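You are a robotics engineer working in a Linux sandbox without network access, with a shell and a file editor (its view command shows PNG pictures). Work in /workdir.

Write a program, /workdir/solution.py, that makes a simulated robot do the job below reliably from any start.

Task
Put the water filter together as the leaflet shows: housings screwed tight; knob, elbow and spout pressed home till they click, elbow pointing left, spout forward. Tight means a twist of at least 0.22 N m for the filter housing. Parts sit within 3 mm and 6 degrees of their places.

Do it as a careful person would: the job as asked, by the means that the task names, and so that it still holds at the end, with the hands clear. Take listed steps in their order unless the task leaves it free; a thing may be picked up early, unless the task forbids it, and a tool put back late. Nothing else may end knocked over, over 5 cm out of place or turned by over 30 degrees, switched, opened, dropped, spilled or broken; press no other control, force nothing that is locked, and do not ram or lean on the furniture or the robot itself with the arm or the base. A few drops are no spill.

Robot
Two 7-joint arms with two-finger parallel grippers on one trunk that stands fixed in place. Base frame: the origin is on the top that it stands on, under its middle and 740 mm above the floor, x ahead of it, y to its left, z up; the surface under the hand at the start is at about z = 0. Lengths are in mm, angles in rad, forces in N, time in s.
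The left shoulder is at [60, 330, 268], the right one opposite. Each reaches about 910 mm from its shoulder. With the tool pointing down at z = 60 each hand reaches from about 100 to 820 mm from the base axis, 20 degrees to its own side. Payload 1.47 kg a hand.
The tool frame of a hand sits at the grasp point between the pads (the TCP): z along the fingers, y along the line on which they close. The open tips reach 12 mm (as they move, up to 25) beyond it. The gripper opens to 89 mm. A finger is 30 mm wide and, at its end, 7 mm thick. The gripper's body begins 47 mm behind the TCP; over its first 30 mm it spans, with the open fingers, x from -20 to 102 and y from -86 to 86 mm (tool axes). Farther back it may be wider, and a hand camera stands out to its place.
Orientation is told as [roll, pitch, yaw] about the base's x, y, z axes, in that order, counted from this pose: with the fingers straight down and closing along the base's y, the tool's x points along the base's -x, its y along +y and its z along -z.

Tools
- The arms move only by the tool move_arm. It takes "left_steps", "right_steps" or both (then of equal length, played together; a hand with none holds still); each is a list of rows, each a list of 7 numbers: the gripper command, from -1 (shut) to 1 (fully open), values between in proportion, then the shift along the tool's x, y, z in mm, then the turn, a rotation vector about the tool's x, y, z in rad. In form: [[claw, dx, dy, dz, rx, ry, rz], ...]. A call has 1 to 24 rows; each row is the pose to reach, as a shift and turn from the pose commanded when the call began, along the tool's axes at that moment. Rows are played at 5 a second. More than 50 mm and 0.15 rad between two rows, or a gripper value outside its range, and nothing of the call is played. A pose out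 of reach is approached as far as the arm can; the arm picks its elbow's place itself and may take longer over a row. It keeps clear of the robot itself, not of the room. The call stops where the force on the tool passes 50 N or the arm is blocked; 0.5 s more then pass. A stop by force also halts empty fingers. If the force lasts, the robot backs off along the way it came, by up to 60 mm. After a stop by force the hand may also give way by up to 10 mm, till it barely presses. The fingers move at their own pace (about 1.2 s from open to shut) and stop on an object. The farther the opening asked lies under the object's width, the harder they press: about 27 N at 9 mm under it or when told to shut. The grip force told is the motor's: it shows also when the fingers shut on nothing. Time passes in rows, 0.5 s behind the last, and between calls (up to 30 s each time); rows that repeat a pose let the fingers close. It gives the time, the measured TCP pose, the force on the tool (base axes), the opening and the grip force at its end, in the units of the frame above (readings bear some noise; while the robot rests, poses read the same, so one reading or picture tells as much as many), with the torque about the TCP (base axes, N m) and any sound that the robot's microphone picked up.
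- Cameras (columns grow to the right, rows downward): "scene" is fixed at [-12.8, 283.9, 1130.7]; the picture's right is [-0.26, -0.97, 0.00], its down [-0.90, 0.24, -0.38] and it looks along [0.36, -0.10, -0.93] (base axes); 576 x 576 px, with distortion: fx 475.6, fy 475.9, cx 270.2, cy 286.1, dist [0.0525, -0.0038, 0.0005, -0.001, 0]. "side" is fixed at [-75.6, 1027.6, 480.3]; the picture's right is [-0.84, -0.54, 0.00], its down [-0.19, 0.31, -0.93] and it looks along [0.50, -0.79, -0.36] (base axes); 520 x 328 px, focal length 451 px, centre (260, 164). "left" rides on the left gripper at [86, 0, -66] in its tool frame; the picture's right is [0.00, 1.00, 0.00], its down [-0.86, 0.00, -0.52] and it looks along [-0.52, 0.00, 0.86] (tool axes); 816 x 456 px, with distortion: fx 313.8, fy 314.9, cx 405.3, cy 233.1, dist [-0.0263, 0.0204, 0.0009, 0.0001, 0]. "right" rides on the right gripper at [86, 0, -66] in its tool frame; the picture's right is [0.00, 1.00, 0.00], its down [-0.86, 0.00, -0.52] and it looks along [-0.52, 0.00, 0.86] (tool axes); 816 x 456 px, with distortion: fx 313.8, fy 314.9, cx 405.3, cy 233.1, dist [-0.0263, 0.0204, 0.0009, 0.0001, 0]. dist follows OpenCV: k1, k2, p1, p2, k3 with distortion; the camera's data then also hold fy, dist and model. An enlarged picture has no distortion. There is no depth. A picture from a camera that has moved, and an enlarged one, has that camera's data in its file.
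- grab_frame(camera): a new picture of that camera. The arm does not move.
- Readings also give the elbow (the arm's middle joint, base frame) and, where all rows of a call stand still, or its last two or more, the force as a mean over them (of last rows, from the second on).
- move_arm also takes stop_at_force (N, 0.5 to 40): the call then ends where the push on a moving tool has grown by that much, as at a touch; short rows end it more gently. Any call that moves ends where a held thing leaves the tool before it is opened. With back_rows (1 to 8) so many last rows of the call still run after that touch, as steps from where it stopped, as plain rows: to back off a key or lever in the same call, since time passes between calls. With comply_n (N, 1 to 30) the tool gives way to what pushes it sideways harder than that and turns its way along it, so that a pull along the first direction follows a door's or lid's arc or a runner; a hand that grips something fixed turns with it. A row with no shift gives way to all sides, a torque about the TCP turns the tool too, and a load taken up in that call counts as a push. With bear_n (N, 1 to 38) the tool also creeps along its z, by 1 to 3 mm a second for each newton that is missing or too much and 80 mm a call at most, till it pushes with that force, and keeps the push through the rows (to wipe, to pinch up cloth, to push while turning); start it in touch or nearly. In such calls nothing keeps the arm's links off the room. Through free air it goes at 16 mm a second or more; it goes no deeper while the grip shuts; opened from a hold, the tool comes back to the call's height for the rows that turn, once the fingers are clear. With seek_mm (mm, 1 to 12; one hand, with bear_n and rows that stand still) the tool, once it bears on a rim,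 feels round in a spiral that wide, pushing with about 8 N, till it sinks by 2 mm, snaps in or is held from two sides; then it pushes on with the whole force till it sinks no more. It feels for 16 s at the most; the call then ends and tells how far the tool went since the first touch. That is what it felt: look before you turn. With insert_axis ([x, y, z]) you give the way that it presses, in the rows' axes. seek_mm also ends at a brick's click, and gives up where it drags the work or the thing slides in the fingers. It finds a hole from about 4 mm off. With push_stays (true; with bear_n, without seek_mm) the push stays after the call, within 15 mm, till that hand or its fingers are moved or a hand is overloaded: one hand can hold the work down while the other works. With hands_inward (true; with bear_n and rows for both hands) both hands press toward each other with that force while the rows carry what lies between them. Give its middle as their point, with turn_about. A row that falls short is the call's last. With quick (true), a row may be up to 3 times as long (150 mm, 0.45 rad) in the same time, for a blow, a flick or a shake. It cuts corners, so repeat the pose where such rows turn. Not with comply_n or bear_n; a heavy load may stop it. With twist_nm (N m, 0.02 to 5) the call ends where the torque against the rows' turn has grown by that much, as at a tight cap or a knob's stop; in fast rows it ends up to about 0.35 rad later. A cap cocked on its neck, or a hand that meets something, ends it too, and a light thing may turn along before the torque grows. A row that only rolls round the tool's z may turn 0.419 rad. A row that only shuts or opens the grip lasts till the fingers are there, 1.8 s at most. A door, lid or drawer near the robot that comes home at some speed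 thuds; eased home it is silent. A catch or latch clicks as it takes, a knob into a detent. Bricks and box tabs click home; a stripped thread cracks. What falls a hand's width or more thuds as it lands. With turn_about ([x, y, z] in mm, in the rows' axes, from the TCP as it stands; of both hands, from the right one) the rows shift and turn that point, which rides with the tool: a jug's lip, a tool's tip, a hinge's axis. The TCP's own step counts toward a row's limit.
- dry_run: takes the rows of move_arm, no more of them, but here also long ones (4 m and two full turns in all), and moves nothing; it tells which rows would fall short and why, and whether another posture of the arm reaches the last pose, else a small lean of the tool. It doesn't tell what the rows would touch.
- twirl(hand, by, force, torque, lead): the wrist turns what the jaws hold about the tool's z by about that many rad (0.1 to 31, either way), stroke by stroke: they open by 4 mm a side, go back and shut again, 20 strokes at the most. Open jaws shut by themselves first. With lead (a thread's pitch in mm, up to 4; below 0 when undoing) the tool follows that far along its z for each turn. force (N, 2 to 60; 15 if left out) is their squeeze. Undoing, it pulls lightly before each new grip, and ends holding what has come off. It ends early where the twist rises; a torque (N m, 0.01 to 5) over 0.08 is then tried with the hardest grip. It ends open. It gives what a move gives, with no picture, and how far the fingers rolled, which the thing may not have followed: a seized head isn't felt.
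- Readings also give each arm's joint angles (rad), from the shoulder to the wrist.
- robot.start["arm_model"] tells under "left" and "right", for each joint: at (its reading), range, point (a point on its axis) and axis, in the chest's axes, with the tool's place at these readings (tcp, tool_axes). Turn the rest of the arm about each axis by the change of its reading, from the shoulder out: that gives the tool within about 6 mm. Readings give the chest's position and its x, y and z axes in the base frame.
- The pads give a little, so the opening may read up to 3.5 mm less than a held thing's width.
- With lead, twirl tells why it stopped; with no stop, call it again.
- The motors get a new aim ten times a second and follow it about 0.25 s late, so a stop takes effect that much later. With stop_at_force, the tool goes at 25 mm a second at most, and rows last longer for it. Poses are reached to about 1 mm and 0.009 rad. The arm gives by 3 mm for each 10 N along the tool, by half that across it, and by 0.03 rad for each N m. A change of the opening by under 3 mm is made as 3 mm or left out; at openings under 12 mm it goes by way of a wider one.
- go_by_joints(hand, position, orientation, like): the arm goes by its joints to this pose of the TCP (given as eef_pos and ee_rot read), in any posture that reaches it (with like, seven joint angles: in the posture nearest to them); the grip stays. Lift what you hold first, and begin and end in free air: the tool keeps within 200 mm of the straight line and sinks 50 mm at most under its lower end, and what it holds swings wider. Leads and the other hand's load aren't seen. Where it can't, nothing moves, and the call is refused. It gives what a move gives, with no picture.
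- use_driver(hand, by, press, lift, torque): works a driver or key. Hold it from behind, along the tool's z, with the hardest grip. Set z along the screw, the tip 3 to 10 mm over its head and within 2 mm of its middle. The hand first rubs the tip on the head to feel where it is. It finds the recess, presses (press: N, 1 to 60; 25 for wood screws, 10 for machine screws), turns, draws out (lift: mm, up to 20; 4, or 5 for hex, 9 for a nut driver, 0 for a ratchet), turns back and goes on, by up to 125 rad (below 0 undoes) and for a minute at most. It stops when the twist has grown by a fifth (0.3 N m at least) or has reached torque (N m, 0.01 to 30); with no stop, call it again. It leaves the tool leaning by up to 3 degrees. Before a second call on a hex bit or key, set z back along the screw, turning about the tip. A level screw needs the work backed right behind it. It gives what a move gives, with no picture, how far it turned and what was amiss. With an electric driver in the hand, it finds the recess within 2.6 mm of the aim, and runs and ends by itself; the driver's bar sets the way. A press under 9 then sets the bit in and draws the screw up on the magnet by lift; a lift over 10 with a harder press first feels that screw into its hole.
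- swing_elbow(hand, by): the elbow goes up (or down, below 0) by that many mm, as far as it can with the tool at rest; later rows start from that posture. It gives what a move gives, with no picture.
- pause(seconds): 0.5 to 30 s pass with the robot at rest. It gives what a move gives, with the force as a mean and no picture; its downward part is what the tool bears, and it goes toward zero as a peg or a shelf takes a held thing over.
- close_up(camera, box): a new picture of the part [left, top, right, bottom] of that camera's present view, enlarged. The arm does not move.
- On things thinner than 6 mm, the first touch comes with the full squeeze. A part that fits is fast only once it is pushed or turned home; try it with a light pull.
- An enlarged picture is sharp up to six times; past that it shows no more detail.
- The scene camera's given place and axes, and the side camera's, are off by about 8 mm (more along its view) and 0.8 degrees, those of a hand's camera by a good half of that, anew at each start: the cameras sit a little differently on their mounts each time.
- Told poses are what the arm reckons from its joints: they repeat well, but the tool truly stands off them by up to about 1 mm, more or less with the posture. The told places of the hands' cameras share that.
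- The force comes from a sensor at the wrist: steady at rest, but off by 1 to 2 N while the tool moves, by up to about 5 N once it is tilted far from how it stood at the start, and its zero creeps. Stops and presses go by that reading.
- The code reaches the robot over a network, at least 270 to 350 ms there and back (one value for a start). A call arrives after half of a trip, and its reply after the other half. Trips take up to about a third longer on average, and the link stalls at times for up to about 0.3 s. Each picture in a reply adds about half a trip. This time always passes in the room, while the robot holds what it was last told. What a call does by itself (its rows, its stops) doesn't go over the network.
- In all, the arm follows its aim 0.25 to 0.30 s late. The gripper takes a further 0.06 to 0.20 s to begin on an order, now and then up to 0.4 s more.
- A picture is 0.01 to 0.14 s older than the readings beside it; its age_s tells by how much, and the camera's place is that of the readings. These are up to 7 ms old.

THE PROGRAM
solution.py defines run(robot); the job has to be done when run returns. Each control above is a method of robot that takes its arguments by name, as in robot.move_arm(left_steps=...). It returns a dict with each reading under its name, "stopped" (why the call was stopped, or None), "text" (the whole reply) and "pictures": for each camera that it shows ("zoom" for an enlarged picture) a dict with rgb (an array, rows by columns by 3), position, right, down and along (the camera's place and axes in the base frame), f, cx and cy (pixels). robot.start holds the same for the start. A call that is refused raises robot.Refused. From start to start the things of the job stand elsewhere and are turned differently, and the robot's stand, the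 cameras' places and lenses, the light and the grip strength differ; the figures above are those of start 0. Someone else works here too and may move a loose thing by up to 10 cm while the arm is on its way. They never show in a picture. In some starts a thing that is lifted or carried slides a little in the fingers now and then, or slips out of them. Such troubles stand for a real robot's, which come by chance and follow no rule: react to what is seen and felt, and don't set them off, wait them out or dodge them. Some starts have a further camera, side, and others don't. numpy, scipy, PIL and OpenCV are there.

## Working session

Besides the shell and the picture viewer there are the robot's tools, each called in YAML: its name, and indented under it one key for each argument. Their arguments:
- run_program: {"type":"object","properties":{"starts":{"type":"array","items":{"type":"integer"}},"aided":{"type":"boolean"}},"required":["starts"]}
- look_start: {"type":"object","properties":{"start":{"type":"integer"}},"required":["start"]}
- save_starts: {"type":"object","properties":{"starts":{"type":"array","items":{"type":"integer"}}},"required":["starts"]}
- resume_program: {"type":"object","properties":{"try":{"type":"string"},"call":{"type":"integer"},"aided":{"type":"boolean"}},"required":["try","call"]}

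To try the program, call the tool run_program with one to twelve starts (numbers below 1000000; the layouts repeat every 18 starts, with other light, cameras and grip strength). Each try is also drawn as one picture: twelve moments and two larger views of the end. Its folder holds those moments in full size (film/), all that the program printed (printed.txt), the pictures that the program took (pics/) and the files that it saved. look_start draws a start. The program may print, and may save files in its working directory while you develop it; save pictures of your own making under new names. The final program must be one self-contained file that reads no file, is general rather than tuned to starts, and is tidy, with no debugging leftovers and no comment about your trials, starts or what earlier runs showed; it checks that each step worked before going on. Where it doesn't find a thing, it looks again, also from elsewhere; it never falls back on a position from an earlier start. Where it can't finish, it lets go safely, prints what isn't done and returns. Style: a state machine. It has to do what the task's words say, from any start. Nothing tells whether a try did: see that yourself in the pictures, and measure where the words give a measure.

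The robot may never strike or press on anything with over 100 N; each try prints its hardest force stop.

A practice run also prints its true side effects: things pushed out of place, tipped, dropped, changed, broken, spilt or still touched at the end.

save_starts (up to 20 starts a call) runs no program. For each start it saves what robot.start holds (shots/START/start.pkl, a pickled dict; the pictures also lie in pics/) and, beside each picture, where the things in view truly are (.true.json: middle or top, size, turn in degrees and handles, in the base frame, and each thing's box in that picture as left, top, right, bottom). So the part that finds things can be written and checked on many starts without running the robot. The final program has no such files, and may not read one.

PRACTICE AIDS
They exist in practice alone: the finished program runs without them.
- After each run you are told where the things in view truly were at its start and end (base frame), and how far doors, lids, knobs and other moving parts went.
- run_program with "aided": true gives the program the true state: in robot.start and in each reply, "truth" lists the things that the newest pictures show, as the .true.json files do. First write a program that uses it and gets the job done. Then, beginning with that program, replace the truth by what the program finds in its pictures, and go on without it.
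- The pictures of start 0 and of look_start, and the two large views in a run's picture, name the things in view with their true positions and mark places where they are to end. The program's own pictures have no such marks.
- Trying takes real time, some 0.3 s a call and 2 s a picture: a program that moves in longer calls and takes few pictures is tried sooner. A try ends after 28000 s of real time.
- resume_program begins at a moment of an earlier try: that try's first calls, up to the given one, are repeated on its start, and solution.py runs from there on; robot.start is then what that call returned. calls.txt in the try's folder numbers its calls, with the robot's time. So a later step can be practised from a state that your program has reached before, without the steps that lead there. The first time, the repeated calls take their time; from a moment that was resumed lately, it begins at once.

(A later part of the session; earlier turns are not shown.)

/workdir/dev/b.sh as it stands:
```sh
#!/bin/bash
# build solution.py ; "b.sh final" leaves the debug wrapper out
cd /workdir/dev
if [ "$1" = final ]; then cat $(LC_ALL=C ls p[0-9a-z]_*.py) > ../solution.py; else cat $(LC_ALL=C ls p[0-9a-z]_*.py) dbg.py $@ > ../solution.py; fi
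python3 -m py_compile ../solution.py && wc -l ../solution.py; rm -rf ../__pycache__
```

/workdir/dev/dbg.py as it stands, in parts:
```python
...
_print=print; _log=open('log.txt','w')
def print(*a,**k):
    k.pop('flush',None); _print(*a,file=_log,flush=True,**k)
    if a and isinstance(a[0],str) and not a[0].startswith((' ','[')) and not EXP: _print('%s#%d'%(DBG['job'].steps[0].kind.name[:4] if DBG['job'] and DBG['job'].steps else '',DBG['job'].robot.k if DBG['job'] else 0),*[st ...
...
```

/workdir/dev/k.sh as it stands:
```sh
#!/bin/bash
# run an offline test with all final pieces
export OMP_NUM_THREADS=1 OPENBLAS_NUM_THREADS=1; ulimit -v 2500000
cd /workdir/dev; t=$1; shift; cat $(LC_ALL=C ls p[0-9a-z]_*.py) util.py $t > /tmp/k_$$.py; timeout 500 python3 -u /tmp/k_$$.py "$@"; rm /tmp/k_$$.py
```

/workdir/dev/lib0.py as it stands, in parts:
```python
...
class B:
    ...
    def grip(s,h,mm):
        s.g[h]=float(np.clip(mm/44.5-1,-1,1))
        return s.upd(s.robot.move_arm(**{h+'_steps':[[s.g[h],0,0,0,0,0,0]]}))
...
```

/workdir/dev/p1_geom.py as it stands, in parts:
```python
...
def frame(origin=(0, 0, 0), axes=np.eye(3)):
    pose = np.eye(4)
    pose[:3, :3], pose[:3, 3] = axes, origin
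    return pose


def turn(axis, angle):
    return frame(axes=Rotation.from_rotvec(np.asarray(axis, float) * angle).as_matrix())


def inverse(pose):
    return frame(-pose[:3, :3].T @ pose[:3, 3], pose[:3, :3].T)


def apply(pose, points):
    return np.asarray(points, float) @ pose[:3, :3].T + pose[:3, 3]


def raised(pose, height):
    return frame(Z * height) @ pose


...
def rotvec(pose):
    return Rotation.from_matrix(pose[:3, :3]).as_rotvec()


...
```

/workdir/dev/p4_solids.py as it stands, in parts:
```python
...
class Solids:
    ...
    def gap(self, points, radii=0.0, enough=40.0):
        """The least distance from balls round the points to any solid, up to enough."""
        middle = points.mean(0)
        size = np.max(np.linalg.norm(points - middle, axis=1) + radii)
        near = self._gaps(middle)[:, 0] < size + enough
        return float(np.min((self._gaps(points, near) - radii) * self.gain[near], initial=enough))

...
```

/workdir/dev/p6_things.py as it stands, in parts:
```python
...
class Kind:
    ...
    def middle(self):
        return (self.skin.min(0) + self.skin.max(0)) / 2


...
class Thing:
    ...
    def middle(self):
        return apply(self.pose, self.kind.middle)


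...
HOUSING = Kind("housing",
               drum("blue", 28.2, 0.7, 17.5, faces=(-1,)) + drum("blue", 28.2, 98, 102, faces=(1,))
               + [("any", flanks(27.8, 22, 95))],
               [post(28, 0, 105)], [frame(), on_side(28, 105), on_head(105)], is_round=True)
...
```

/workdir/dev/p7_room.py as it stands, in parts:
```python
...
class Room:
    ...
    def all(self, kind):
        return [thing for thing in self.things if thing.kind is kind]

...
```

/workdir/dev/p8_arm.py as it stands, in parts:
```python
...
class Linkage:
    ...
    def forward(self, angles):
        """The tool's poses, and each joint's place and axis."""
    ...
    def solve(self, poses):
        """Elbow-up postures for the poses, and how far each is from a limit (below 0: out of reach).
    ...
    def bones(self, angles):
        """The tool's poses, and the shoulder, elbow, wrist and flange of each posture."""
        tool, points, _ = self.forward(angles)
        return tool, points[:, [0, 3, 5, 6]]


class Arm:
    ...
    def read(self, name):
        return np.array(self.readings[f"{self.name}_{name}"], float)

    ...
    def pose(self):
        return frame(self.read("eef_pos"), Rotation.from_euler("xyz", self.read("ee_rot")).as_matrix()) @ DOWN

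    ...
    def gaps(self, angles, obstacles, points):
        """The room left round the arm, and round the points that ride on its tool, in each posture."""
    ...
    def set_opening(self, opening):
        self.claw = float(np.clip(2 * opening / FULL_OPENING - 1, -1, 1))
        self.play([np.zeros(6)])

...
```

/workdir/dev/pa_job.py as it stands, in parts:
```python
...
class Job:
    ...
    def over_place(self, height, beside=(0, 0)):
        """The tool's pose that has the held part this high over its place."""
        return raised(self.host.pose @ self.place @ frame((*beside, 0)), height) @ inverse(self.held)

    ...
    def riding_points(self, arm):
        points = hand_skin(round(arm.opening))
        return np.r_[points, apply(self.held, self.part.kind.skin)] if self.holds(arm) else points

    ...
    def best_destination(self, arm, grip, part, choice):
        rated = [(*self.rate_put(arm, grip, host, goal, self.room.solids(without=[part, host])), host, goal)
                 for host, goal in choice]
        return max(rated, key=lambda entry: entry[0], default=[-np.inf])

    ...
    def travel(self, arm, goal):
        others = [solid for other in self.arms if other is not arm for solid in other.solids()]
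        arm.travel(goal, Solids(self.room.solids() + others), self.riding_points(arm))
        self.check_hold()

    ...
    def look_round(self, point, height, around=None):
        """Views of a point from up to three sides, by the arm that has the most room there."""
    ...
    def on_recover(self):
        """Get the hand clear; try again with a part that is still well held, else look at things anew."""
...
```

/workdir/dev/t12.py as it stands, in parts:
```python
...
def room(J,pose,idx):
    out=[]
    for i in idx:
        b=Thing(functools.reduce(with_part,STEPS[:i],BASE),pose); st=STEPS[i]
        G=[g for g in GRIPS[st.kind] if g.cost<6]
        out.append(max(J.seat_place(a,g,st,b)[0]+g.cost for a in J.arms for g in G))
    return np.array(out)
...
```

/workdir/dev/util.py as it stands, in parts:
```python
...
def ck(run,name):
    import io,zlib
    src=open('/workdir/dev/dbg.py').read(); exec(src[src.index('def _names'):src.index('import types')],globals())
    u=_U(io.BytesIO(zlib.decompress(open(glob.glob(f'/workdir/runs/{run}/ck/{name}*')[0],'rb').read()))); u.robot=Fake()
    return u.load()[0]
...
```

View /workdir/runs/027_start37/film.png

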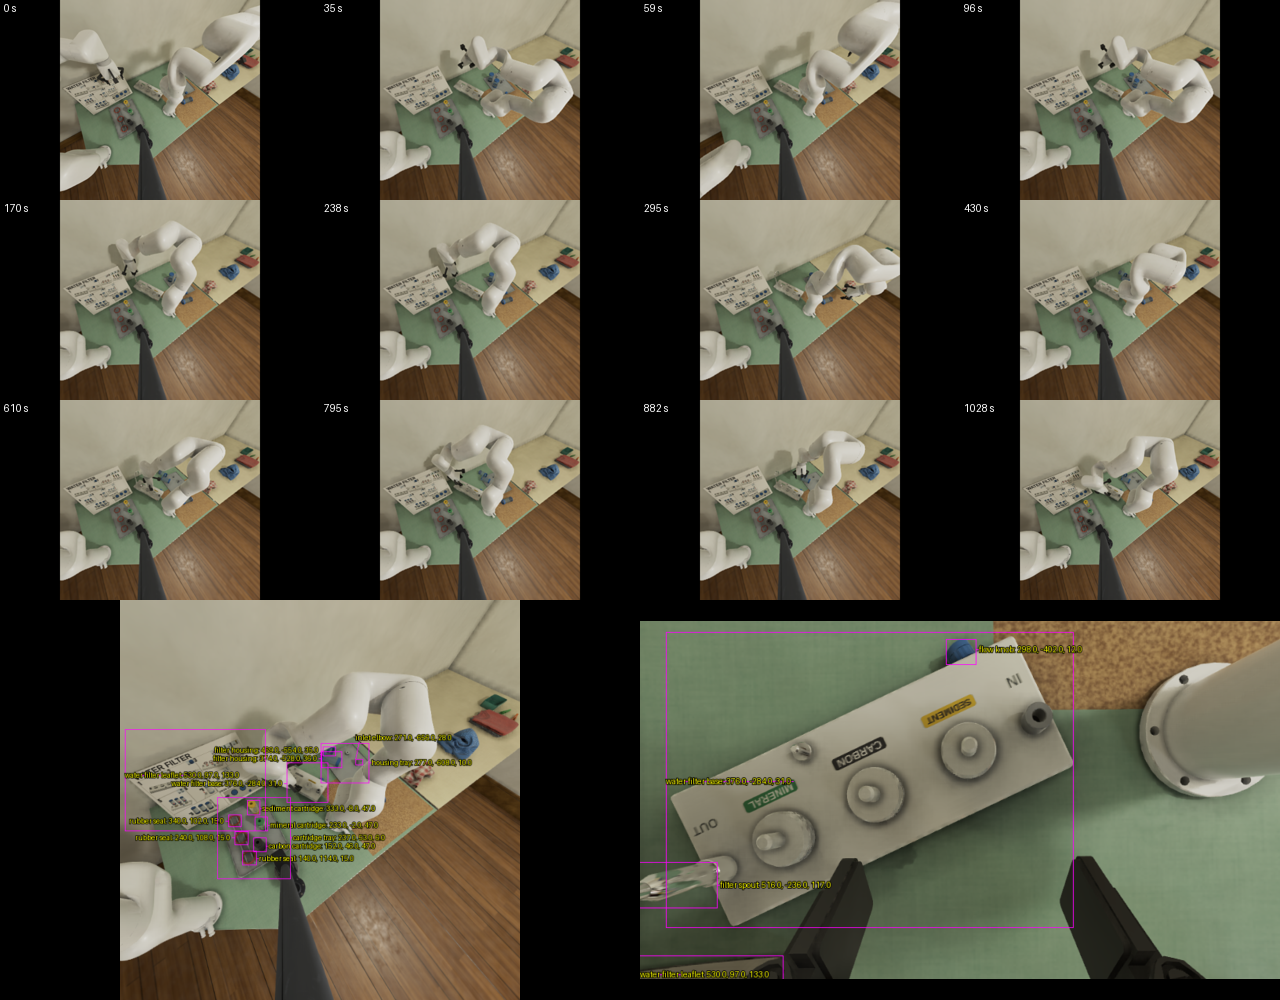

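```bash
cd /workdir/runs/027_start37/film; python3 -c "
from PIL import Image
ims=[Image.open(f) for f in ['04_170s.png','06_295s.png','07_430s.png']]
print(ims[0].size)
W=Image.new('RGB',(1200,400))
for i,im in enumerate(ims): W.paste(im.crop((250,150,430,330)).resize((400,400),Image.LANCZOS),(400*i,0))
W.save('/workdir/pics/a.png')"; cat /workdir/dev/p3_view.py | sed -n 1,270p
```

```text
(640, 400)

# --------------------------------------------------------------------------------------
# Pictures, and fitting a shape's pose to them
# --------------------------------------------------------------------------------------

# Colour: (how much of it a pixel has, the step in that measure that makes a clear edge)
COLOURS = {
    "blue": (lambda r, g, b: (b - r) / (r + g + b), 0.10),
    "red": (lambda r, g, b: (r - g) / (r + g + b), 0.12),
    "yellow": (lambda r, g, b: (np.minimum(r, g) - b) / (r + g + b), 0.09),
    "green": (lambda r, g, b: (g - np.maximum(r, b)) / (r + g + b), 0.06),
    "dark": (lambda r, g, b: -np.log(r + g + b), 0.25),
    "plain": (lambda r, g, b: -(np.abs(g - r) + np.abs(g - b)) / (r + g + b), 0.05),
    "any": (lambda r, g, b: np.log(np.dstack([r, g, b])), 0.10),
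}


class View:
    """One picture with its camera's pose and the solids that cover parts of it."""

    STEPS = 400     # in a clear edge

    def __init__(self, picture, pose, covers=()):
        self.rgb = picture["rgb"]
        self.place(pose)
        self.focal = np.array([picture["f"], picture.get("fy", picture["f"])])
        self.centre = np.array([picture["cx"], picture["cy"]])
        self.lens = np.array(picture.get("dist", np.zeros(5)), float)
        self.size = np.array(self.rgb.shape[1::-1])
        self.covers = list(covers)
        self._channels = {}

    def place(self, pose):
        self.pose, self.eye = pose, pose[:3, 3]

    def behind(self, solids):
        """The same view, with what these solids hide left out."""
        view = copy.copy(self)
        view.covers = [*self.covers, Solids(solids)]
        return view

    def channel(self, colour):
        """How much of the colour each pixel has, in small whole steps."""
        if colour not in self._channels:
            measure, clear_edge = COLOURS[colour]
            smooth = cv2.GaussianBlur(self.rgb.astype(np.float32), (0, 0), 0.9) + 10
            self._channels[colour] = (measure(*cv2.split(smooth)) * (self.STEPS / clear_edge)).astype(np.int16)
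        return self._channels[colour]

    def project(self, points):
        local = (points - self.eye) @ self.pose[:3, :3]
        depth = np.maximum(local[..., 2], 1e-3)
        x, y = np.clip(local[..., 0] / depth, -3, 3), np.clip(local[..., 1] / depth, -3, 3)
        k1, k2, p1, p2, _ = self.lens
        r2 = x * x + y * y
        gain = 1 + r2 * (k1 + r2 * k2)
        bent = np.stack([x * gain + 2 * p1 * x * y + p2 * (r2 + 2 * x * x),
                         y * gain + 2 * p2 * x * y + p1 * (r2 + 2 * y * y)], -1)
        return bent * self.focal + self.centre

    def shows(self, points, border=3):
        pixels = self.project(points)
        shown = np.all((pixels > border) & (pixels < self.size - 1 - border), -1)
        shown &= (points - self.eye) @ self.pose[:3, 2] > 20
        for cover in self.covers:
            shown[shown] = ~cover.hides(self.eye, points[shown])
        return shown

    def sample(self, colour, pixels):
        """How much of the colour there is at the pixels, in units of a clear edge."""
        pixels = pixels.astype(np.float32)
        return cv2.remap(self.channel(colour), pixels[..., 0], pixels[..., 1], cv2.INTER_LINEAR,
                         borderMode=cv2.BORDER_REPLICATE) / np.float32(self.STEPS)

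    def contrast(self, colour, inside, outside):
        step = self.sample(colour, inside) - self.sample(colour, outside)
        return np.abs(step).max(-1) if colour == "any" else step


class Edges:
    """The edge points of one colour that a view should show of a shape at a pose."""

    def __init__(self, view, colour, points, tangent, outward, pivot, axes):
        self.view, self.colour = view, colour
        self.pixels = view.project(points)
        along = unit(view.project(points + 0.1 * tangent) - self.pixels)
        normal = np.c_[along[:, 1], -along[:, 0]]
        across = unit(np.cross(tangent, view.eye - points))
        across *= np.sign(np.sum(across * outward, 1, keepdims=True))
        scale = np.sum(normal * (view.project(points + 0.1 * across) - self.pixels), 1) / 0.1
        self.along, self.normal = along, normal * np.sign(scale)[:, None]
        self.scale = np.abs(scale) + 1e-6
        moves = [np.broadcast_to(axis, points.shape) for axis in axes.T]
        moves += [np.cross(axis, points - pivot) for axis in axes.T]
        self.flow = np.stack([view.project(points + 1e-3 * move) - self.pixels
                              for move in moves], -1) / 1e-3

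    def votes(self, steps, slack):
        """For each trial step of the pose, how many points lie on their edge within slack mm."""
        pixels = self.pixels + np.einsum("pij,sj->spi", self.flow, steps)
        gap = self.normal * np.maximum(slack * self.scale, 1.3)[:, None]
        return np.clip(self.view.contrast(self.colour, pixels - gap, pixels + gap), 0, 1).sum(1)

    def nearest(self, reach):
        """Each point's way in pixels to the best edge within reach mm, and that edge's contrast."""
        span = np.maximum(reach * self.scale, 2.0)[:, None]
        grid = np.linspace(-1, 1, 25)
        pixels = self.pixels[:, None] + self.normal[:, None] * (span * grid)[..., None]
        gap = (self.normal * np.maximum(span / 10, 1.2))[:, None]
        contrast = sum(self.view.contrast(self.colour, pixels + aside - gap, pixels + aside + gap)
                       for aside in self.along[:, None] * np.array([-1.5, 0, 1.5])[:, None, None, None]) / 3
        before, here, after = contrast[:, :-2], contrast[:, 1:-1], contrast[:, 2:]
        merit = np.sqrt(np.clip(here, 0, 4)) * (1 - 0.6 * grid[1:-1] ** 2)
        merit[(here < before) | (here < after)] = 0
        rows, best = np.arange(len(here)), merit.argmax(1)
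        before, here, after = before[rows, best], here[rows, best], after[rows, best]
        between = np.clip((after - before) / (2 * (2 * here - before - after) + 1e-9), -0.5, 0.5)
        offset = (grid[best + 1] + between * (grid[1] - grid[0])) * span[:, 0]
        return offset, np.where(merit[rows, best] > 0, here, 0)


def edges_of(shape, pose, views, axes):
    found = []
    for view in views:
        eye, by_colour = apply(inverse(pose), view.eye), {}
        for colour, feature in shape:
            by_colour.setdefault(colour, []).append(feature(eye))
        for colour, pieces in by_colour.items():
            points, tangent, outward = (np.concatenate(column) @ pose[:3, :3].T
                                        for column in zip(*pieces))
            points += pose[:3, 3]
            shown = view.shows(points) & (np.abs(np.sum(tangent * unit(view.eye - points), 1)) < 0.975)
            if shown.any():
                found.append(Edges(view, colour, points[shown], tangent[shown], outward[shown],
                                   pose[:3, 3], axes))
    return found


@dataclass
class Fit:
    pose: np.ndarray
    support: float = 0.0        # the share of the expected edge points that were found
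    count: int = 0              # how many were found
    expected: int = 0

    @property
    def merit(self):
        """The support, discounted where little of the shape was in view."""
        return self.support * self.count / (self.count + 15)


def likeness(shape, pose, views, slack):
    """A quick measure, from 0 to 1, of how well the views show a shape within slack mm of a pose."""
    edges = edges_of(shape, pose, views, np.eye(3))
    return sum(e.votes(np.zeros((1, 6)), slack)[0] for e in edges) / (15 + sum(len(e.pixels) for e in edges))


TRIAL_STEPS = np.r_[np.zeros((1, 6)), 2 * qmc.Sobol(6, seed=1).random(1024) - 1]


def fit(shape, start, spread, views, axes=np.eye(3), grain=0.3):
    """Fit a pose that may lie off start by spread (three shifts, three turns, along axes).

    grain is how closely, in mm, the views can be expected to agree with the shape.
    """
    spread, total = np.maximum(spread, 1e-5), np.zeros(6)

    def pose():
        axes_now = Rotation.from_rotvec(axes @ total[3:]).as_matrix() @ start[:3, :3]
        return frame(start[:3, 3] + axes @ total[:3], axes_now)

    span = spread.astype(float)
    for _ in range(4):
        edges = edges_of(shape, pose(), views, axes)
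        if not edges:
            return Fit(start)
        sweep = np.concatenate([np.abs(np.einsum("pi,pij->pj", e.normal, e.flow)) / e.scale[:, None]
                                for e in edges]).mean(0) * span
        slack = max(0.25 * np.linalg.norm(sweep), grain)
        steps = TRIAL_STEPS * span
        votes = sum(e.votes(steps, slack) for e in edges)
        total += steps[np.argmax(votes * (1 - 0.03 * np.sum(((total + steps) / spread) ** 2, 1)))]
        span *= 0.45
        if slack <= 1.5 * grain:
            break

    for reach in np.maximum(np.array([2.5, 1.6, 1.0, 0.0, 0.0]) * slack, 3 * grain):
        edges = edges_of(shape, pose(), views, axes)
        if not edges:
            return Fit(start)
        offset, contrast = (np.concatenate(column) for column in zip(*(e.nearest(reach) for e in edges)))
        slope = np.concatenate([np.einsum("pi,pij->pj", e.normal, e.flow) for e in edges])
        noise = np.maximum(np.concatenate([e.scale for e in edges]) * reach / 3, 0.7)
        step = np.zeros(6)
        for _ in range(4):
            miss = (offset - slope @ step) / noise
            weight = np.clip(2 * contrast - 0.5, 0, 1) / (noise * (1 + miss ** 2)) ** 2
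            stiffness = slope.T @ (weight[:, None] * slope) / 4 + np.diag(4 / spread ** 2)
            step = np.linalg.solve(stiffness, slope.T @ (weight * offset) / 4 - 4 * total / spread ** 2)
        total += step
    found = (np.abs(miss) < 1.5) & (contrast > 0.5)
    return Fit(pose(), found.mean(), int(found.sum()), len(found))


class Plan:
    """The table as seen from above, pieced together from several views."""

    CELL = 3.0

    def __init__(self, views, low, high):
        self.views, self.layers, self.sights = views, {}, {}
        ticks = [np.arange(start, end, 3 * self.CELL) for start, end in zip(low, high)]
        self.coarse = np.stack(np.meshgrid(*ticks, indexing="ij"), -1)
        self.grid = self.refined(self.coarse)

    @staticmethod
    def refined(values):
        return cv2.resize(values.astype(np.float32), None, fx=3, fy=3)

    def sight(self, view, height):
        """The coarse cells' pixels in a view, and the weight that the view has for them."""
        if (view, height) not in self.sights:
            points = np.dstack([self.coarse, np.full(self.coarse.shape[:2], height)])
            weight = view.shows(points.reshape(-1, 3)).reshape(points.shape[:2]) * unit(view.eye - points)[..., 2] ** 4
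            self.sights[view, height] = view.project(points), weight
        return self.sights[view, height]

    def layer(self, colour, height):
        """How much of the colour there is at this height, in units of a clear edge; nan where unseen."""
        if (colour, height) not in self.layers:
            total = weights = 0
            for view in self.views:
                pixels, weight = map(self.refined, self.sight(view, height))
                total += np.atleast_3d(view.sample(colour, pixels))[..., 0] * weight
                weights += weight
            self.layers[colour, height] = total / np.where(weights > 0.01, weights, np.nan)
        return self.layers[colour, height]

    def extent(self, colour):
        """The corners of the box round the wide stretches that have this colour."""
        amount = self.layer(colour, 0)
        mask = cv2.medianBlur((amount > 0.6 * np.nanpercentile(amount, 90)).astype(np.uint8), 5)
        rows, columns = (np.flatnonzero(mask.sum(axis) * self.CELL > 100) for axis in (1, 0))
        return self.grid[rows[0], columns[0]], self.grid[rows[-1], columns[-1]]

    def matches(self, shape, rest, yaws):
        """Poses, each the rest turned by a yaw and shifted, where the shape's outline shows; the best first."""
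        outline = []
        for colour, feature in shape:
            outline += [((colour, 10 * round(point[2] / 10)), point[:2], unit(way[:2]))
                        for point, tangent, way in zip(*placed(rest, feature)(5000 * Z + 1))
                        if np.hypot(*way[:2]) > 0.5 and abs(tangent[2]) < 0.9]
        outline = outline[::1 + len(outline) // 110]
        margin = int(max(np.hypot(*point) for _, point, _ in outline) / self.CELL) + 3
        layers = {key: np.pad(self.layer(*key), margin, mode="edge") for key in {key for key, _, _ in outline}}
        rows, columns = self.grid.shape[:2]
        best, best_yaw = np.zeros((2, rows, columns), np.float32)
        for yaw in yaws:
            score = np.zeros_like(best)
            for key, point, (x, y) in outline:
                cross = (point + 3.5 * np.array([(-x, -y), (x, y), (-y, x), (y, -x)])) @ turn(Z, yaw)[:2, :2].T
                inside, outside, before, after = (layers[key][i:i + rows, j:j + columns]
                                                  for i, j in margin + np.rint(cross / self.CELL).astype(int))
                step = np.abs(inside - outside) if key[0] == "any" else inside - outside
                score += np.minimum(np.fmax(step - np.abs(before - after), 0), 1)
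            best_yaw[score > best] = yaw
            best = np.maximum(best, score)
        peaks = np.argwhere((best == cv2.dilate(best, np.ones((9, 9)))) & (best > 0))
        for i, j in peaks[np.argsort(-best[tuple(peaks.T)])]:
            yield frame((*self.grid[i, j], 0)) @ turn(Z, best_yaw[i, j]) @ rest
```

View /workdir/pics/a.png

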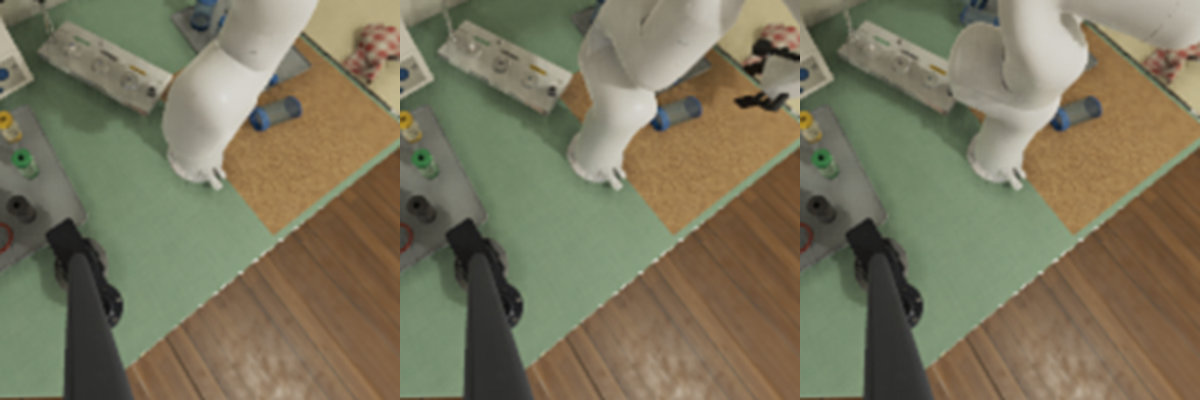

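```bash
cd /workdir/dev; cat util.py k.sh | head -120; cat > t27.py <<'EOF'
job=ck('027_start37','204_CARRY')
job=job[0] if isinstance(job,tuple) else job
arm=job.arm
m,*ch=job.best_destination(arm,job.grip,job.part,[(job.room.base,job.step)])
job.place,job.host,job.goal=ch
goal=job.over_place(job.goal.entry+55)
c=inverse(arm.pose)@goal; P=raised(arm.pose@frame(c[:3,3]*.3)@turn(rotvec(c),.3),20)
print(P[:3,3])
for h in job.room.all(HOUSING): print(h.middle, arm.gaps(arm.linkage.solve(P)[0],Solids(h.solids),job.riding_points(arm)))
EOF
./k.sh t27.py
```

```text
import pickle,glob,json,sys,os,time
np.set_printoptions(precision=2,suppress=True,linewidth=170)
CA_=Rotation.from_matrix(np.array([[0,1,0],[-.8562,0,-.5167],[-.5167,0,.8562]]).T).as_matrix()
def mount_(m): return frame([86.5,0,-66.8],CA_)@frame(m[:3],Rotation.from_rotvec(m[3:]).as_matrix())
MR=np.array([-0.71,-0.6,-6.1,-5.8e-3,-.85e-3,2.44e-3]); ML=np.array([-4.4,3.7,3.0,4.6e-3,-6e-3,-.7e-3])
def oldview(f,m):
    d=pickle.load(open(f,'rb')); v=View(d['pic'],frame(*d['pose'])@mount_(m)); v.d=d; return v
def overlay(v,items,scale=1):
    im=np.ascontiguousarray(cv2.resize(v.rgb,None,fx=scale,fy=scale)[:,:,::-1])
    for shape,pose in items:
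        for e in edges_of(shape,pose,[v],np.eye(3)):
            off,con=e.nearest(1.)
            for p,o,c,s in zip(e.pixels,off,con,e.scale):
                cv2.circle(im,tuple(int(x) for x in ((p+.5)*scale-.5)*16),16,(0,255,0) if c>.5 and abs(o)<max(1.1,.5*s) else (0,0,255),-1,cv2.LINE_AA,4)
    return im
def sheet(ims,cols,w,out='/workdir/pics/a.png'):
    ims=[cv2.resize(i,(w,int(i.shape[0]*w/i.shape[1])),interpolation=cv2.INTER_AREA) for i in ims]
    H=max(i.shape[0] for i in ims); ims=[cv2.copyMakeBorder(i,0,H-i.shape[0],0,0,0) for i in ims]
    while len(ims)%cols: ims.append(ims[0]*0)
    cv2.imwrite(out,np.vstack([np.hstack(ims[i:i+cols]) for i in range(0,len(ims),cols)]))
RUNS={int(f.split('start')[1].split('/')[0]):f for f in sorted(glob.glob('/workdir/runs/01[56]_start*/survey.pkl'))}
def truth(s):
    th={}
    for f in sorted(glob.glob(f'/workdir/shots/{s%18}/pics/*.true.json')):
        for t in json.load(open(f))['things']:
            if 'size' in t: th[(t['name'],tuple(t['centre']))]=t
    return list(th.values())
def mview(d,pose):
    v=View(dict(d),pose); v.d=d; return v
def residuals(shape,pose,views,reach=1.,names=None):
    for i,(c,f) in enumerate(shape):
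        E=edges_of([(c,f)],pose,views,np.eye(3))
        if not E: print(i,c,'none'); continue
        o,k=(np.concatenate(x) for x in zip(*[(lambda r:(r[0]/e.scale,r[1]))(e.nearest(reach)) for e in E]))
        g=k>.5
        print(i,c,len(o),'found %.2f'%g.mean(),'off %.2f +- %.2f'%(np.median(o[g]),1.48*np.median(abs(o[g]-np.median(o[g])))) if g.any() else '')
def survey(s):
    M=pickle.load(open('/workdir/dev/mounts.pkl','rb')); V=[]
    for d in pickle.load(open(RUNS[s],'rb')):
        if d['zoom']: continue
        v=mview(d,d['pose']@M[s,d['hand']]); v.covers=[Solids(moved(d['pose'],finger_solids(d['opening'])))]; V.append(v)
    return V
def view9(f,h='right'):
    M=pickle.load(open('/workdir/dev/mounts.pkl','rb')); d=pickle.load(open(f,'rb')); v=View(d['pic'],frame(*d['pose'])@M[9,h]); v.d=d; v.tool=frame(*d['pose'])
    v.covers=[Solids(moved(v.tool,finger_solids(d.get('opening') or 89)))]; return v
def pp(r): return '%s rot %s sup %.2f n %d'%(r.pose[:3,3],np.degrees(Rotation.from_matrix(r.pose[:3,:3]).as_euler('xyz')),r.support,r.count)
def tune(make,par,jobs,steps=(1.,.5,.25),sig=.2):
    def score(p,refit=True):
        sh=make(*p); s=0
        for j in jobs:
            r=fit(sh,j[1],j[2],[j[0]],grain=.35)
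            E=edges_of(sh,r.pose,[j[0]],np.eye(3)); o,k=(np.concatenate(x) for x in zip(*[(lambda r:(r[0]/e.scale,r[1]))(e.nearest(1.)) for e in E]))
            s+=np.mean(np.clip(k,0,1)*np.exp(-(o/sig)**2))
        return s/len(jobs)
    par=list(par); best=score(par)
    for st in steps:
        for i in range(len(par)):
            for sg in (1,-1):
                while True:
                    q=list(par); q[i]+=sg*st; s=score(q)
                    if s>best+1e-3: best,par=s,q
                    else: break
    print(par,best); return par
class Fake: Refused=KeyError
def ck(run,name):
    import io,zlib
    src=open('/workdir/dev/dbg.py').read(); exec(src[src.index('def _names'):src.index('import types')],globals())
    u=_U(io.BytesIO(zlib.decompress(open(glob.glob(f'/workdir/runs/{run}/ck/{name}*')[0],'rb').read()))); u.robot=Fake()
    return u.load()[0]
def views_of(f):
    V=[]
    for d in pickle.load(open(f,'rb')) if isinstance(f,str) else f:
        if 'jpg' in d: d['rgb']=cv2.imdecode(d['jpg'],1)
        v=View(d,d['pose'])
        for c in d['covers']: s=Solids.__new__(Solids); s.__dict__.update(c); v.covers.append(s)
        V.append(v)
    return V
def fitdata(run,n):
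    d=pickle.load(open(f'/workdir/runs/{run}/ck/f{n:03d}.pk','rb')); d['views']=views_of(d['views']); return d
from scipy.optimize import least_squares
def fits(run):
    st=None;out=[]
    for l in open(f'/workdir/runs/{run}/log.txt'):
        if l.startswith('['): w=l.split(); st=(w[3],w[4],w[5] if len(w)>5 else '',int(w[0][1:]))
        m=re.match(r'\s+fit (\d+) (\w+) m(\S+)',l)
        if m: out.append((int(m[1]),m[2],float(m[3]),*st))
    return out
def tune2(make,par,jobs,steps=(1.,.5,.25),sig=.35,names=None):
    def one(sh,j):
        E=edges_of(sh,j[1],j[0],np.eye(3))
        if not E: return 0
        o,k=(np.concatenate(x) for x in zip(*[(lambda r:(r[0]/e.scale,r[1]))(e.nearest(1.)) for e in E]))
        return np.mean(np.clip(k,0,1)*np.exp(-(o/sig)**2))
    def refit(sh):
        for j in jobs: j[1]=fit(sh,j[3],j[2],j[0],grain=.35).pose
    def score(p): sh=make(*p); return np.mean([one(sh,j) for j in jobs])
    par=list(par); jobs=[[*j,j[1]] for j in jobs]
    for st in steps:
        refit(make(*par)); best=score(par); print(np.round(par,2),'%.3f'%best)
        for i in range(len(par)):
            for sg in (1,-1):
                while True:
                    q=list(par); q[i]+=sg*st; s=score(q)
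                    if s>best+5e-4: best,par=s,q
                    else: break
    refit(make(*par)); print(np.round(par,2),'%.3f'%score(par)); sh=make(*par)
    R=[fit(sh,j[1],(4,4,5,.03,.03,.0),j[0]) for j in jobs]
    print(' merit',[round(r.merit,2) for r in R]); print(' dz',[round(r.pose[2,3]-j[3][2,3],1) for r,j in zip(R,jobs)])
    return par
def jobs_for(word,z_of,runs=('023_start0','023_start5'),states=('APPROACH','VERIFY')):
    J=[]
    for run in runs:
        F=fits(run)
        for i,f in enumerate(F):
            if f[5]==word and f[3] in states and f[1]=='find_again' and f[2]>.25 and (i+1==len(F) or F[i+1][6]!=f[6]):
                d=fitdata(run,f[0]); P=d['pose'].copy(); z=z_of(P)
                if z is None: continue
                if P[2,2]>.9: P=raised(levelled(P),z)
                else:
                    mid=apply(P,(0,0,52)); P=frame((*mid[:2],z))@turn(Z,np.arctan2(P[1,2],P[0,2]))@turn(Y,np.pi/2)@frame((0,0,-52))
[ 207.48 -524.46  120.65]
[  33.48 -546.2    28.07] [40.]
[ 258.37 -578.5    54.  ] [24.07]
[ 358.41 -588.3    53.82] [40.]
```

```bash
cd /workdir/dev; cat ck.sh; cat > x4.py <<'EOF'
def EXP(job):
    arm=job.arm; _call=Arm.call
    def call(self,control,aim=None,**k):
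        q0=self.read('joint angles'); r=_call(self,control,aim,**k)
        if control!='pause':
            rep=job.robot.r.grab_frame(camera='scene'); rep2=job.robot.r.grab_frame(camera='right')
            T={(q['name'][:9],tuple(int(x) for x in q['centre'])) for q in rep['truth']+rep2['truth'] if 'housing' in q['name']}
            _print(control,self.pose[:3,3],np.round(self.read('joint angles'),2).tolist(),np.round(k.get('like',0),2).tolist(),sorted(T))
        return r
    Arm.call=call
    m,*ch=job.best_destination(arm,job.grip,job.part,[(job.room.base,job.step)])
    job.place,job.host,job.goal=ch
    goal=job.over_place(job.goal.entry+55)
    c=inverse(arm.pose)@goal; P=raised(arm.pose@frame(c[:3,3]*.3)@turn(rotvec(c),.3),20)
    _print(np.round(arm.read('joint angles'),2).tolist())
    job.travel(arm,P); arm.set_opening(job.grip.width+12); arm.set_opening(0)
    job.on_recover(); job.look_round(job.trouble,270)
EOF
./ck.sh 027_start37 204_CARRY x4.py
```

```text
#!/bin/bash
# ck.sh run call_STATE [experiment.py] : build solution.py that resumes from a checkpoint
cd /workdir/dev; f=$(ls ../runs/$1/ck/$2*.pkl | head -1); echo $f
echo "CK=(${2%%_*},'$(base64 -w0 $f)')" > /tmp/ck_data.py; ./b.sh /tmp/ck_data.py $3
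../runs/027_start37/ck/204_CARRY.pkl
2234 ../solution.py
```

resume_program:
  try: "027_start37"
  call: 204
  aided: true

```text
start 37: the program ran to its end; ended at 381 s after 42 calls; force stops 0; side effects: none; picture: runs/028_start37/film.png
truly, at the start (base frame, mm): water filter base middle [375.0, -284.0, 31.0], turned 24.0 degrees; rubber seal middle [140.0, 114.0, 15.0], turned -3.0 degrees; sediment cartridge middle [333.0, -8.0, 47.0], turned -3.0 degrees; rubber seal middle [240.0, 108.0, 15.0], turned -3.0 degrees; carbon cartridge middle [152.0, 46.0, 47.0], turned -108.0 degrees; rubber seal middle [340.0, 102.0, 15.0], turned -3.0 degrees; mineral cartridge middle [233.0, -2.0, 47.0], turned -3.0 degrees; filter housing middle [33.0, -543.0, 28.0], turned -103.0 degrees; filter housing middle [258.0, -577.0, 57.0], turned -6.0 degrees; filter housing middle [357.0, -587.0, 57.0], turned -6.0 degrees; filter spout middle [344.0, -712.0, 88.0], turned -6.0 degrees; inlet elbow middle [247.0, -679.0, 28.0], turned 84.0 degrees; flow knob middle [109.0, -617.0, 13.0], turned 92.0 degrees; water filter leaflet middle [530.0, 97.0, 133.0], turned -87.0 degrees; cartridge tray middle [237.0, 53.0, 6.0], turned -93.0 degrees; checked napkin middle [30.0, -919.0, 17.0], its own corners [[-23.0, -916.0, 25.0], [39.0, -1007.0, 3.0], [6.0, -961.0, 32.0], [-30.0, -808.0, 3.0]], 19% lying open
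truly, at the end (base frame, mm): water filter base middle [376.0, -284.0, 31.0], turned 25.0 degrees; rubber seal middle [140.0, 114.0, 15.0], turned -3.0 degrees; sediment cartridge middle [333.0, -8.0, 47.0], turned -3.0 degrees; rubber seal middle [240.0, 108.0, 15.0], turned -3.0 degrees; carbon cartridge middle [152.0, 46.0, 47.0], turned -108.0 degrees; rubber seal middle [340.0, 102.0, 15.0], turned -3.0 degrees; mineral cartridge middle [233.0, -2.0, 47.0], turned -3.0 degrees; filter housing middle [33.0, -543.0, 28.0], turned -103.0 degrees; filter housing middle [364.0, -514.0, 37.0], turned -53.0 degrees; filter housing middle [388.0, -565.0, 57.0], turned -16.0 degrees; filter spout middle [516.0, -236.0, 117.0], turned 24.0 degrees; inlet elbow middle [276.0, -654.0, 28.0], turned 100.0 degrees; flow knob middle [199.0, -528.0, 13.0], turned 113.0 degrees; housing tray middle [279.0, -606.0, 10.0], turned -96.0 degrees
joints [ 207.5 -525.3  119.9] [-0.94, -0.67, 0.01, 2.95, 0.02, 0.87, 0.27] [-0.93, -0.68, 0.0, 2.95, 0.01, 0.87, 0.28] [('filter ho', (33, -543, 28)), ('filter ho', (364, -514, 37)), ('filter ho', (388, -565, 57)), ('housing t', (279, -606, 10))]
move_arm [ 207.5 -525.3  120.1] [-0.94, -0.67, 0.01, 2.95, 0.02, 0.87, 0.27] 0 [('filter ho', (33, -543, 28)), ('filter ho', (364, -514, 37)), ('filter ho', (388, -565, 57)), ('housing t', (279, -606, 10))]
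move_arm [ 207.5 -525.3  120. ] [-0.94, -0.67, 0.01, 2.95, 0.02, 0.87, 0.27] 0 [('filter ho', (33, -543, 28)), ('filter ho', (364, -514, 37)), ('filter ho', (388, -565, 57)), ('housing t', (279, -606, 10))]
move_arm [ 207.5 -525.3  120. ] [-0.94, -0.67, 0.01, 2.95, 0.02, 0.87, 0.27] 0 [('filter ho', (33, -543, 28)), ('filter ho', (364, -514, 37)), ('filter ho', (388, -565, 57)), ('housing t', (279, -606, 10))]
move_arm [ 207.5 -524.9  146.6] [-0.94, -0.74, 0.0, 2.9, 0.02, 0.98, 0.27] 0 [('filter ho', (33, -543, 28)), ('filter ho', (364, -514, 37)), ('filter ho', (388, -565, 57)), ('housing t', (279, -606, 10))]
move_arm [ 207.8 -524.7  186.7] [-0.93, -0.8, 0.0, 2.81, 0.01, 1.13, 0.28] 0 [('filter ho', (33, -543, 28)), ('filter ho', (364, -514, 37)), ('filter ho', (388, -565, 57)), ('housing t', (279, -606, 10))]
go_by_joints [  93.  -542.9  178.2] [-1.57, -0.72, -0.05, 2.78, 0.18, 1.28, -1.05] [-1.63, -0.72, 0.0, 2.78, 0.2, 1.29, -1.09] [('filter ho', (33, -543, 28)), ('filter ho', (364, -514, 37)), ('filter ho', (388, -565, 57)), ('housing t', (279, -606, 10))]
go_by_joints [   3.9 -525.6  187.7] [-2.22, -0.65, -0.08, 2.75, 0.36, 1.43, -2.4] [-2.32, -0.65, 0.0, 2.74, 0.4, 1.45, -2.45] [('filter ho', (33, -543, 28)), ('filter ho', (364, -514, 37)), ('filter ho', (388, -565, 57)), ('housing t', (279, -606, 10))]
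move_arm [   4.  -525.7  187.7] [-2.22, -0.65, -0.08, 2.75, 0.36, 1.43, -2.4] 0 [('filter ho', (33, -543, 28)), ('filter ho', (364, -514, 37)), ('filter ho', (388, -565, 57)), ('housing t', (279, -606, 10))]
go_by_joints [ 206.4 -729.5  187.6] [-1.48, 0.34, 0.2, 1.73, 0.09, 1.61, -2.86] [-1.49, 0.33, 0.22, 1.73, 0.09, 1.61, -2.85] [('filter ho', (33, -543, 28)), ('filter ho', (364, -514, 37)), ('filter ho', (388, -565, 57)), ('housing t', (279, -606, 10))]
go_by_joints [ 412.1 -524.9  187.8] [-0.33, 0.23, -0.06, 1.87, -0.19, 1.56, 2.8] [-0.39, 0.23, 0.0, 1.87, -0.2, 1.56, 2.81] [('filter ho', (33, -543, 28)), ('filter ho', (364, -514, 37)), ('filter ho', (388, -565, 57)), ('housing t', (279, -606, 10))]
```

```bash
cd /workdir/runs/028_start37; head -5 printed.txt | cut -c1-330; cat log.txt | head; tail -n +204 calls.txt | head -12
```

```text
[-1.35, -0.35, -0.06, 2.84, -0.02, 0.66, 0.19]
go_by_joints [ 208.2 -524.7  190.9] [-0.94, -0.8, 0.02, 2.8, 0.02, 1.15, 0.28] [-0.93, -0.81, 0.0, 2.8, 0.01, 1.15, 0.28] [('filter ho', (33, -543, 28)), ('filter ho', (364, -514, 37)), ('filter ho', (387, -565, 57)), ('filter ho', (388, -565, 57)), ('housing t', (279, -606, 10))]
go_by_joints [ 207.5 -525.3  119.9] [-0.94, -0.67, 0.01, 2.95, 0.02, 0.87, 0.27] [-0.93, -0.68, 0.0, 2.95, 0.01, 0.87, 0.28] [('filter ho', (33, -543, 28)), ('filter ho', (364, -514, 37)), ('filter ho', (388, -565, 57)), ('housing t', (279, -606, 10))]
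move_arm [ 207.5 -525.3  120.1] [-0.94, -0.67, 0.01, 2.95, 0.02, 0.87, 0.27] 0 [('filter ho', (33, -543, 28)), ('filter ho', (364, -514, 37)), ('filter ho', (388, -565, 57)), ('housing t', (279, -606, 10))]
move_arm [ 207.5 -525.3  120. ] [-0.94, -0.67, 0.01, 2.95, 0.02, 0.87, 0.27] 0 [('filter ho', (33, -543, 28)), ('filter ho', (364, -514, 37)), ('filter ho', (388, -565, 57)), ('housing t', (279, -606, 10))]
[208 t343 cpu1] RECOVER right knob
     rss 129
204 334.3 s move_arm
205 336.1 s go_by_joints
206 336.4 s grab_frame
207 336.9 s grab_frame
208 338.4 s go_by_joints
209 338.7 s grab_frame
210 339.1 s grab_frame
211 340.8 s move_arm
212 341.1 s grab_frame
213 341.5 s grab_frame
214 343.3 s move_arm
215 343.6 s grab_frame
```

```bash
cd /workdir/dev; ls ../runs/028_start37/film ../runs/028_start37/pics | tail -70 | tr '\n' ' '; cat > t27.py <<'EOF'
job=ck('027_start37','204_CARRY')
arm=job.arm
q0=arm.read('joint angles'); q1=np.array([-0.94, -0.8, 0.02, 2.8, 0.02, 1.15, 0.28])
print(arm.pose, job.grip.tool, arm.opening)
for q in np.linspace(q0,q1,9):
    T=arm.linkage.forward(q)[0][0]
    print(T[:3,3],[round(Solids(h.solids).gap(apply(T,job.riding_points(arm)),enough=300)) for h in job.room.all(HOUSING)], arm.linkage.bones(q)[1][0].round().tolist())
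print([(t.kind.name,t.middle.round()) for t in job.room.things])
EOF
./k.sh t27.py; grep -A3 "^#20[0-4]\| #20[0-4]" ../runs/027_start37/log.txt | head
```

```text
../runs/028_start37/film: 00_0s.png 01_23s.png 02_54s.png 03_80s.png 04_102s.png 05_161s.png 06_212s.png 07_264s.png 08_333s.png 09_344s.png 10_358s.png 11_381s.png  ../runs/028_start37/pics: 241_scene.json 241_scene.png 242_right.json 242_right.png 244_scene.json 244_scene.png 245_right.json 245_right.png 247_scene.json 247_scene.png 248_right.json 248_right.png 250_scene.json 250_scene.png 251_right.json 251_right.png 253_scene.json 253_scene.png 254_right.json 254_right.png 256_scene.json 256_scene.png 257_right.json 257_right.png 259_scene.json 259_scene.png 260_right.json 260_right.png 262_scene.json 262_scene.png 263_right.json 263_right.png 265_scene.json 265_scene.png 266_right.json 266_right.png 268_scene.json 268_scene.png 269_right.json 269_right.png 271_right.json 271_right.png 273_scene.json 273_scene.png 274_right.json 274_right.png 276_right.json 276_right.png 278_scene.json 278_scene.png 279_right.json 279_right.png 281_right.json 281_right.png [[  -0.01   -1.      0.01  110.2 ]
 [  -1.      0.01    0.01 -617.2 ]
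 [  -0.01   -0.01   -1.     88.2 ]
 [   0.      0.      0.      1.  ]] [[-1.    0.    0.    0.  ]
 [ 0.    1.    0.    0.  ]
 [ 0.    0.   -1.   28.88]
 [ 0.    0.    0.    1.  ]] 28.1
[ 110.51 -617.38   88.39] [48, 70, 165] [[60.0, -330.0, 268.0], [46.0, -281.0, 561.0], [95.0, -545.0, 336.0], [109.0, -619.0, 238.0]]
[ 127.2  -610.8   101.98] [67, 60, 152] [[60.0, -330.0, 268.0], [39.0, -265.0, 558.0], [107.0, -540.0, 349.0], [126.0, -612.0, 252.0]]
[ 142.94 -602.49  115.44] [85, 55, 140] [[60.0, -330.0, 268.0], [31.0, -251.0, 554.0], [119.0, -533.0, 363.0], [142.0, -604.0, 265.0]]
[ 157.56 -592.55  128.72] [102, 46, 130] [[60.0, -330.0, 268.0], [22.0, -238.0, 549.0], [129.0, -524.0, 376.0], [156.0, -594.0, 279.0]]
[ 170.91 -581.1   141.75] [118, 38, 125] [[60.0, -330.0, 268.0], [11.0, -225.0, 543.0], [139.0, -514.0, 389.0], [170.0, -583.0, 292.0]]
[ 182.83 -568.3   154.49] [133, 33, 122] [[60.0, -330.0, 268.0], [-0.0, -214.0, 536.0], [147.0, -503.0, 402.0], [182.0, -570.0, 304.0]]
[ 193.21 -554.31  166.87] [146, 39, 118] [[60.0, -330.0, 268.0], [-13.0, -204.0, 528.0], [154.0, -491.0, 414.0], [193.0, -556.0, 317.0]]
[ 201.92 -539.29  178.84] [158, 50, 119] [[60.0, -330.0, 268.0], [-27.0, -196.0, 519.0], [160.0, -478.0, 426.0], [202.0, -541.0, 329.0]]
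[ 208.88 -523.44  190.35] [169, 64, 124] [[60.0, -330.0, 268.0], [-41.0, -189.0, 510.0], [164.0, -465.0, 438.0], [209.0, -525.0, 340.0]]
[('wall', array([886.,   0., 700.])), ('leaflet', array([527.,  97., 121.])), ('base', array([ 376., -283.,   99.])), ('tray', array([ 253., -633.,    7.])), ('tray', array([238.,  54.,   6.])), ('seal', array([340., 102.,  13.])), ('seal', array([240., 108.,  13.])), ('seal', array([140., 114.,  15.])), ('housing', array([  33., -546.,   28.])), ('housing', array([ 258., -578.,   54.])), ('housing', array([ 358., -588.,   54.])), ('sediment cartridge', array([334.,  -7.,  45.])), ('mineral cartridge', array([233.,  -2.,  46.])), ('carbon cartridge', array([152.,  46.,  47.])), ('holder', array([ 249., -675.,   13.])), ('holder', array([ 348., -687.,   13.])), ('elbow', array([ 247., -681.,   27.]))]
     #201 move_arm {'stop_at_force': 6} at [ 109.6 -617.5   33.2] op 38.8 F[ 0.3 -0.4  0. ] T[0.06, 0.06, 0.0]  
[204 t334 cpu42] CARRY right knob
DROP 0.3 [ 208. -525.   92.]
carry: dropped
```

```bash
cd /workdir/dev; cat p4_solids.py | sed -n 1,108p; python3 - <<'EOF'
import re,glob,collections
D=collections.defaultdict(list)
for f in glob.glob('/workdir/runs/02[3-7]*/log.txt'):
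    st=None
    for l in open(f):
        if l.startswith('['): w=l.split(); st=(w[3],w[-1]); first=True
        m=re.search(r'op (\S+) F',l)
        if m and st and st[0] in('ALIGN','PRESS','SLIDE','DROP','SET_DOWN','SCREW') and first: D[st[1]].append(float(m[1])); first=False
for k,v in D.items(): print(k,len(v),sorted(collections.Counter(round(x*2)/2 for x in v).items()))
EOF
```

```text
# --------------------------------------------------------------------------------------
# Solids: boxes and cylinders that take up room and hide what lies behind them
# --------------------------------------------------------------------------------------


@dataclass
class Solid:
    pose: np.ndarray
    half: np.ndarray
    is_round: bool = False
    is_floor: bool = False      # a well-known surface that the fingers may come close to


def block(low, high, **manner):
    return Solid(frame(np.add(low, high) / 2), np.abs(np.subtract(high, low)) / 2, **manner)


def rod(radius, start, end):
    along = np.subtract(end, start)
    axes = Rotation.align_vectors([along], [Z])[0].as_matrix()
    half = np.array([radius, radius, np.linalg.norm(along) / 2])
    return Solid(frame(np.add(start, end) / 2, axes), half, is_round=True)


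def post(radius, low, high, x=0.0, y=0.0):
    return block((x - radius, y - radius, low), (x + radius, y + radius, high), is_round=True)


def moved(pose, solids):
    return [replace(solid, pose=pose @ solid.pose) for solid in solids]


def off_axis(solids, pose):
    """The solids that don't stand right under or over a pose."""
    return [solid for solid in solids if np.linalg.norm((solid.pose - pose)[:2, 3]) > 3]


def skin(solids, step=12.0):
    """Points all over the solids' surfaces."""
    found = []
    for solid in solids:
        ticks = [np.linspace(-1, 1, int(np.ceil(2 * half / step)) + 1) for half in solid.half]
        grid = np.stack(np.meshgrid(*ticks), -1).reshape(-1, 3)
        grid = grid[np.abs(grid).max(1) == 1]
        if solid.is_round:
            grid[:, :2] = unit(grid[:, :2]) * np.abs(grid[:, :2]).max(1, keepdims=True)
        found.append(apply(solid.pose, grid * solid.half))
    return np.concatenate(found)


class Solids:
    FLOOR_GAIN = 8.0            # a gap to a floor counts this many times

    def __init__(self, solids):
        self.back = np.array([inverse(solid.pose) for solid in solids])
        self.middle = np.array([solid.pose[:3, 3] for solid in solids])
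        self.half = np.array([solid.half for solid in solids])[:, None]
        self.size = np.linalg.norm(self.half[:, 0], axis=1)
        self.is_round = np.array([solid.is_round for solid in solids])[:, None]
        self.gain = np.array([self.FLOOR_GAIN if solid.is_floor else 1.0 for solid in solids])[:, None]

    def _local(self, points, which=slice(None)):
        back = self.back[which]
        return np.atleast_2d(points) @ back[:, :3, :3].transpose(0, 2, 1) + back[:, None, :3, 3]

    def _gaps(self, points, which=slice(None)):
        local = np.abs(self._local(points, which))
        radial = np.hypot(local[..., :1], local[..., 1:2])
        across = np.where(self.is_round[which, None], radial * (1, 0), local[..., :2])
        out = np.concatenate([across, local[..., 2:]], -1) - self.half[which]
        return np.linalg.norm(np.maximum(out, 0), axis=-1) + np.minimum(out.max(-1), 0)

    def gap(self, points, radii=0.0, enough=40.0):
        """The least distance from balls round the points to any solid, up to enough."""
        middle = points.mean(0)
        size = np.max(np.linalg.norm(points - middle, axis=1) + radii)
        near = self._gaps(middle)[:, 0] < size + enough
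        return float(np.min((self._gaps(points, near) - radii) * self.gain[near], initial=enough))

    def hides(self, eye, points):
        """Which of the points have a solid between them and the eye."""
        rays = points + 2.5 * unit(eye - points) - eye
        to_middle = self.middle - eye
        reach = np.sqrt(np.maximum(np.sum(to_middle ** 2, 1) - self.size ** 2, 0))
        ray_index, index = np.nonzero((unit(rays) @ to_middle.T > reach) | (reach == 0))
        start, half = self._local(eye)[index, 0].T, self.half[index, 0].T
        ray = np.einsum("nij,nj->in", self.back[index, :3, :3], rays[ray_index]) + 1e-9
        one, other = (-half - start) / ray, (half - start) / ray
        enter, leave = np.minimum(one, other).max(0), np.maximum(one, other).min(0)
        a, b = ray[0] ** 2 + ray[1] ** 2, ray[0] * start[0] + ray[1] * start[1]
        root = np.sqrt(np.maximum(b * b - a * (start[0] ** 2 + start[1] ** 2 - half[0] ** 2), 0))
        enter = np.where(self.is_round[index, 0], np.maximum(enter, (-b - root) / a), enter)
        leave = np.where(self.is_round[index, 0], np.minimum(leave, (-b + root) / a), leave)
        return np.bincount(ray_index[np.maximum(enter, 0) < np.minimum(leave, 1)], minlength=len(points)) > 0


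def self_hidden(shape, solids):
    """The shape without the edges that its own solids hide."""
    cover = Solids([replace(solid, half=solid.half - 0.7) for solid in solids])

    def merged(features, eye):
        columns = [np.concatenate(column) for column in zip(*(feature(eye) for feature in features))]
        seen = ~cover.hides(eye, columns[0])
        return [column[seen] for column in columns]

    return [(colour, functools.partial(merged, [feature for its, feature in shape if its == colour]))
            for colour in dict(shape)]
knob 18 [(24.5, 7), (25.0, 11)]
seal 44 [(5.0, 26), (5.5, 10), (6.0, 8)]
cartridge 42 [(36.5, 5), (37.0, 12), (37.5, 10), (38.0, 15)]
housing 124 [(54.0, 35), (54.5, 13), (55.0, 33), (55.5, 15), (56.0, 28)]
elbow 8 [(16.0, 2), (18.0, 4), (35.0, 2)]
spout 43 [(10.0, 39), (18.0, 4)]
```

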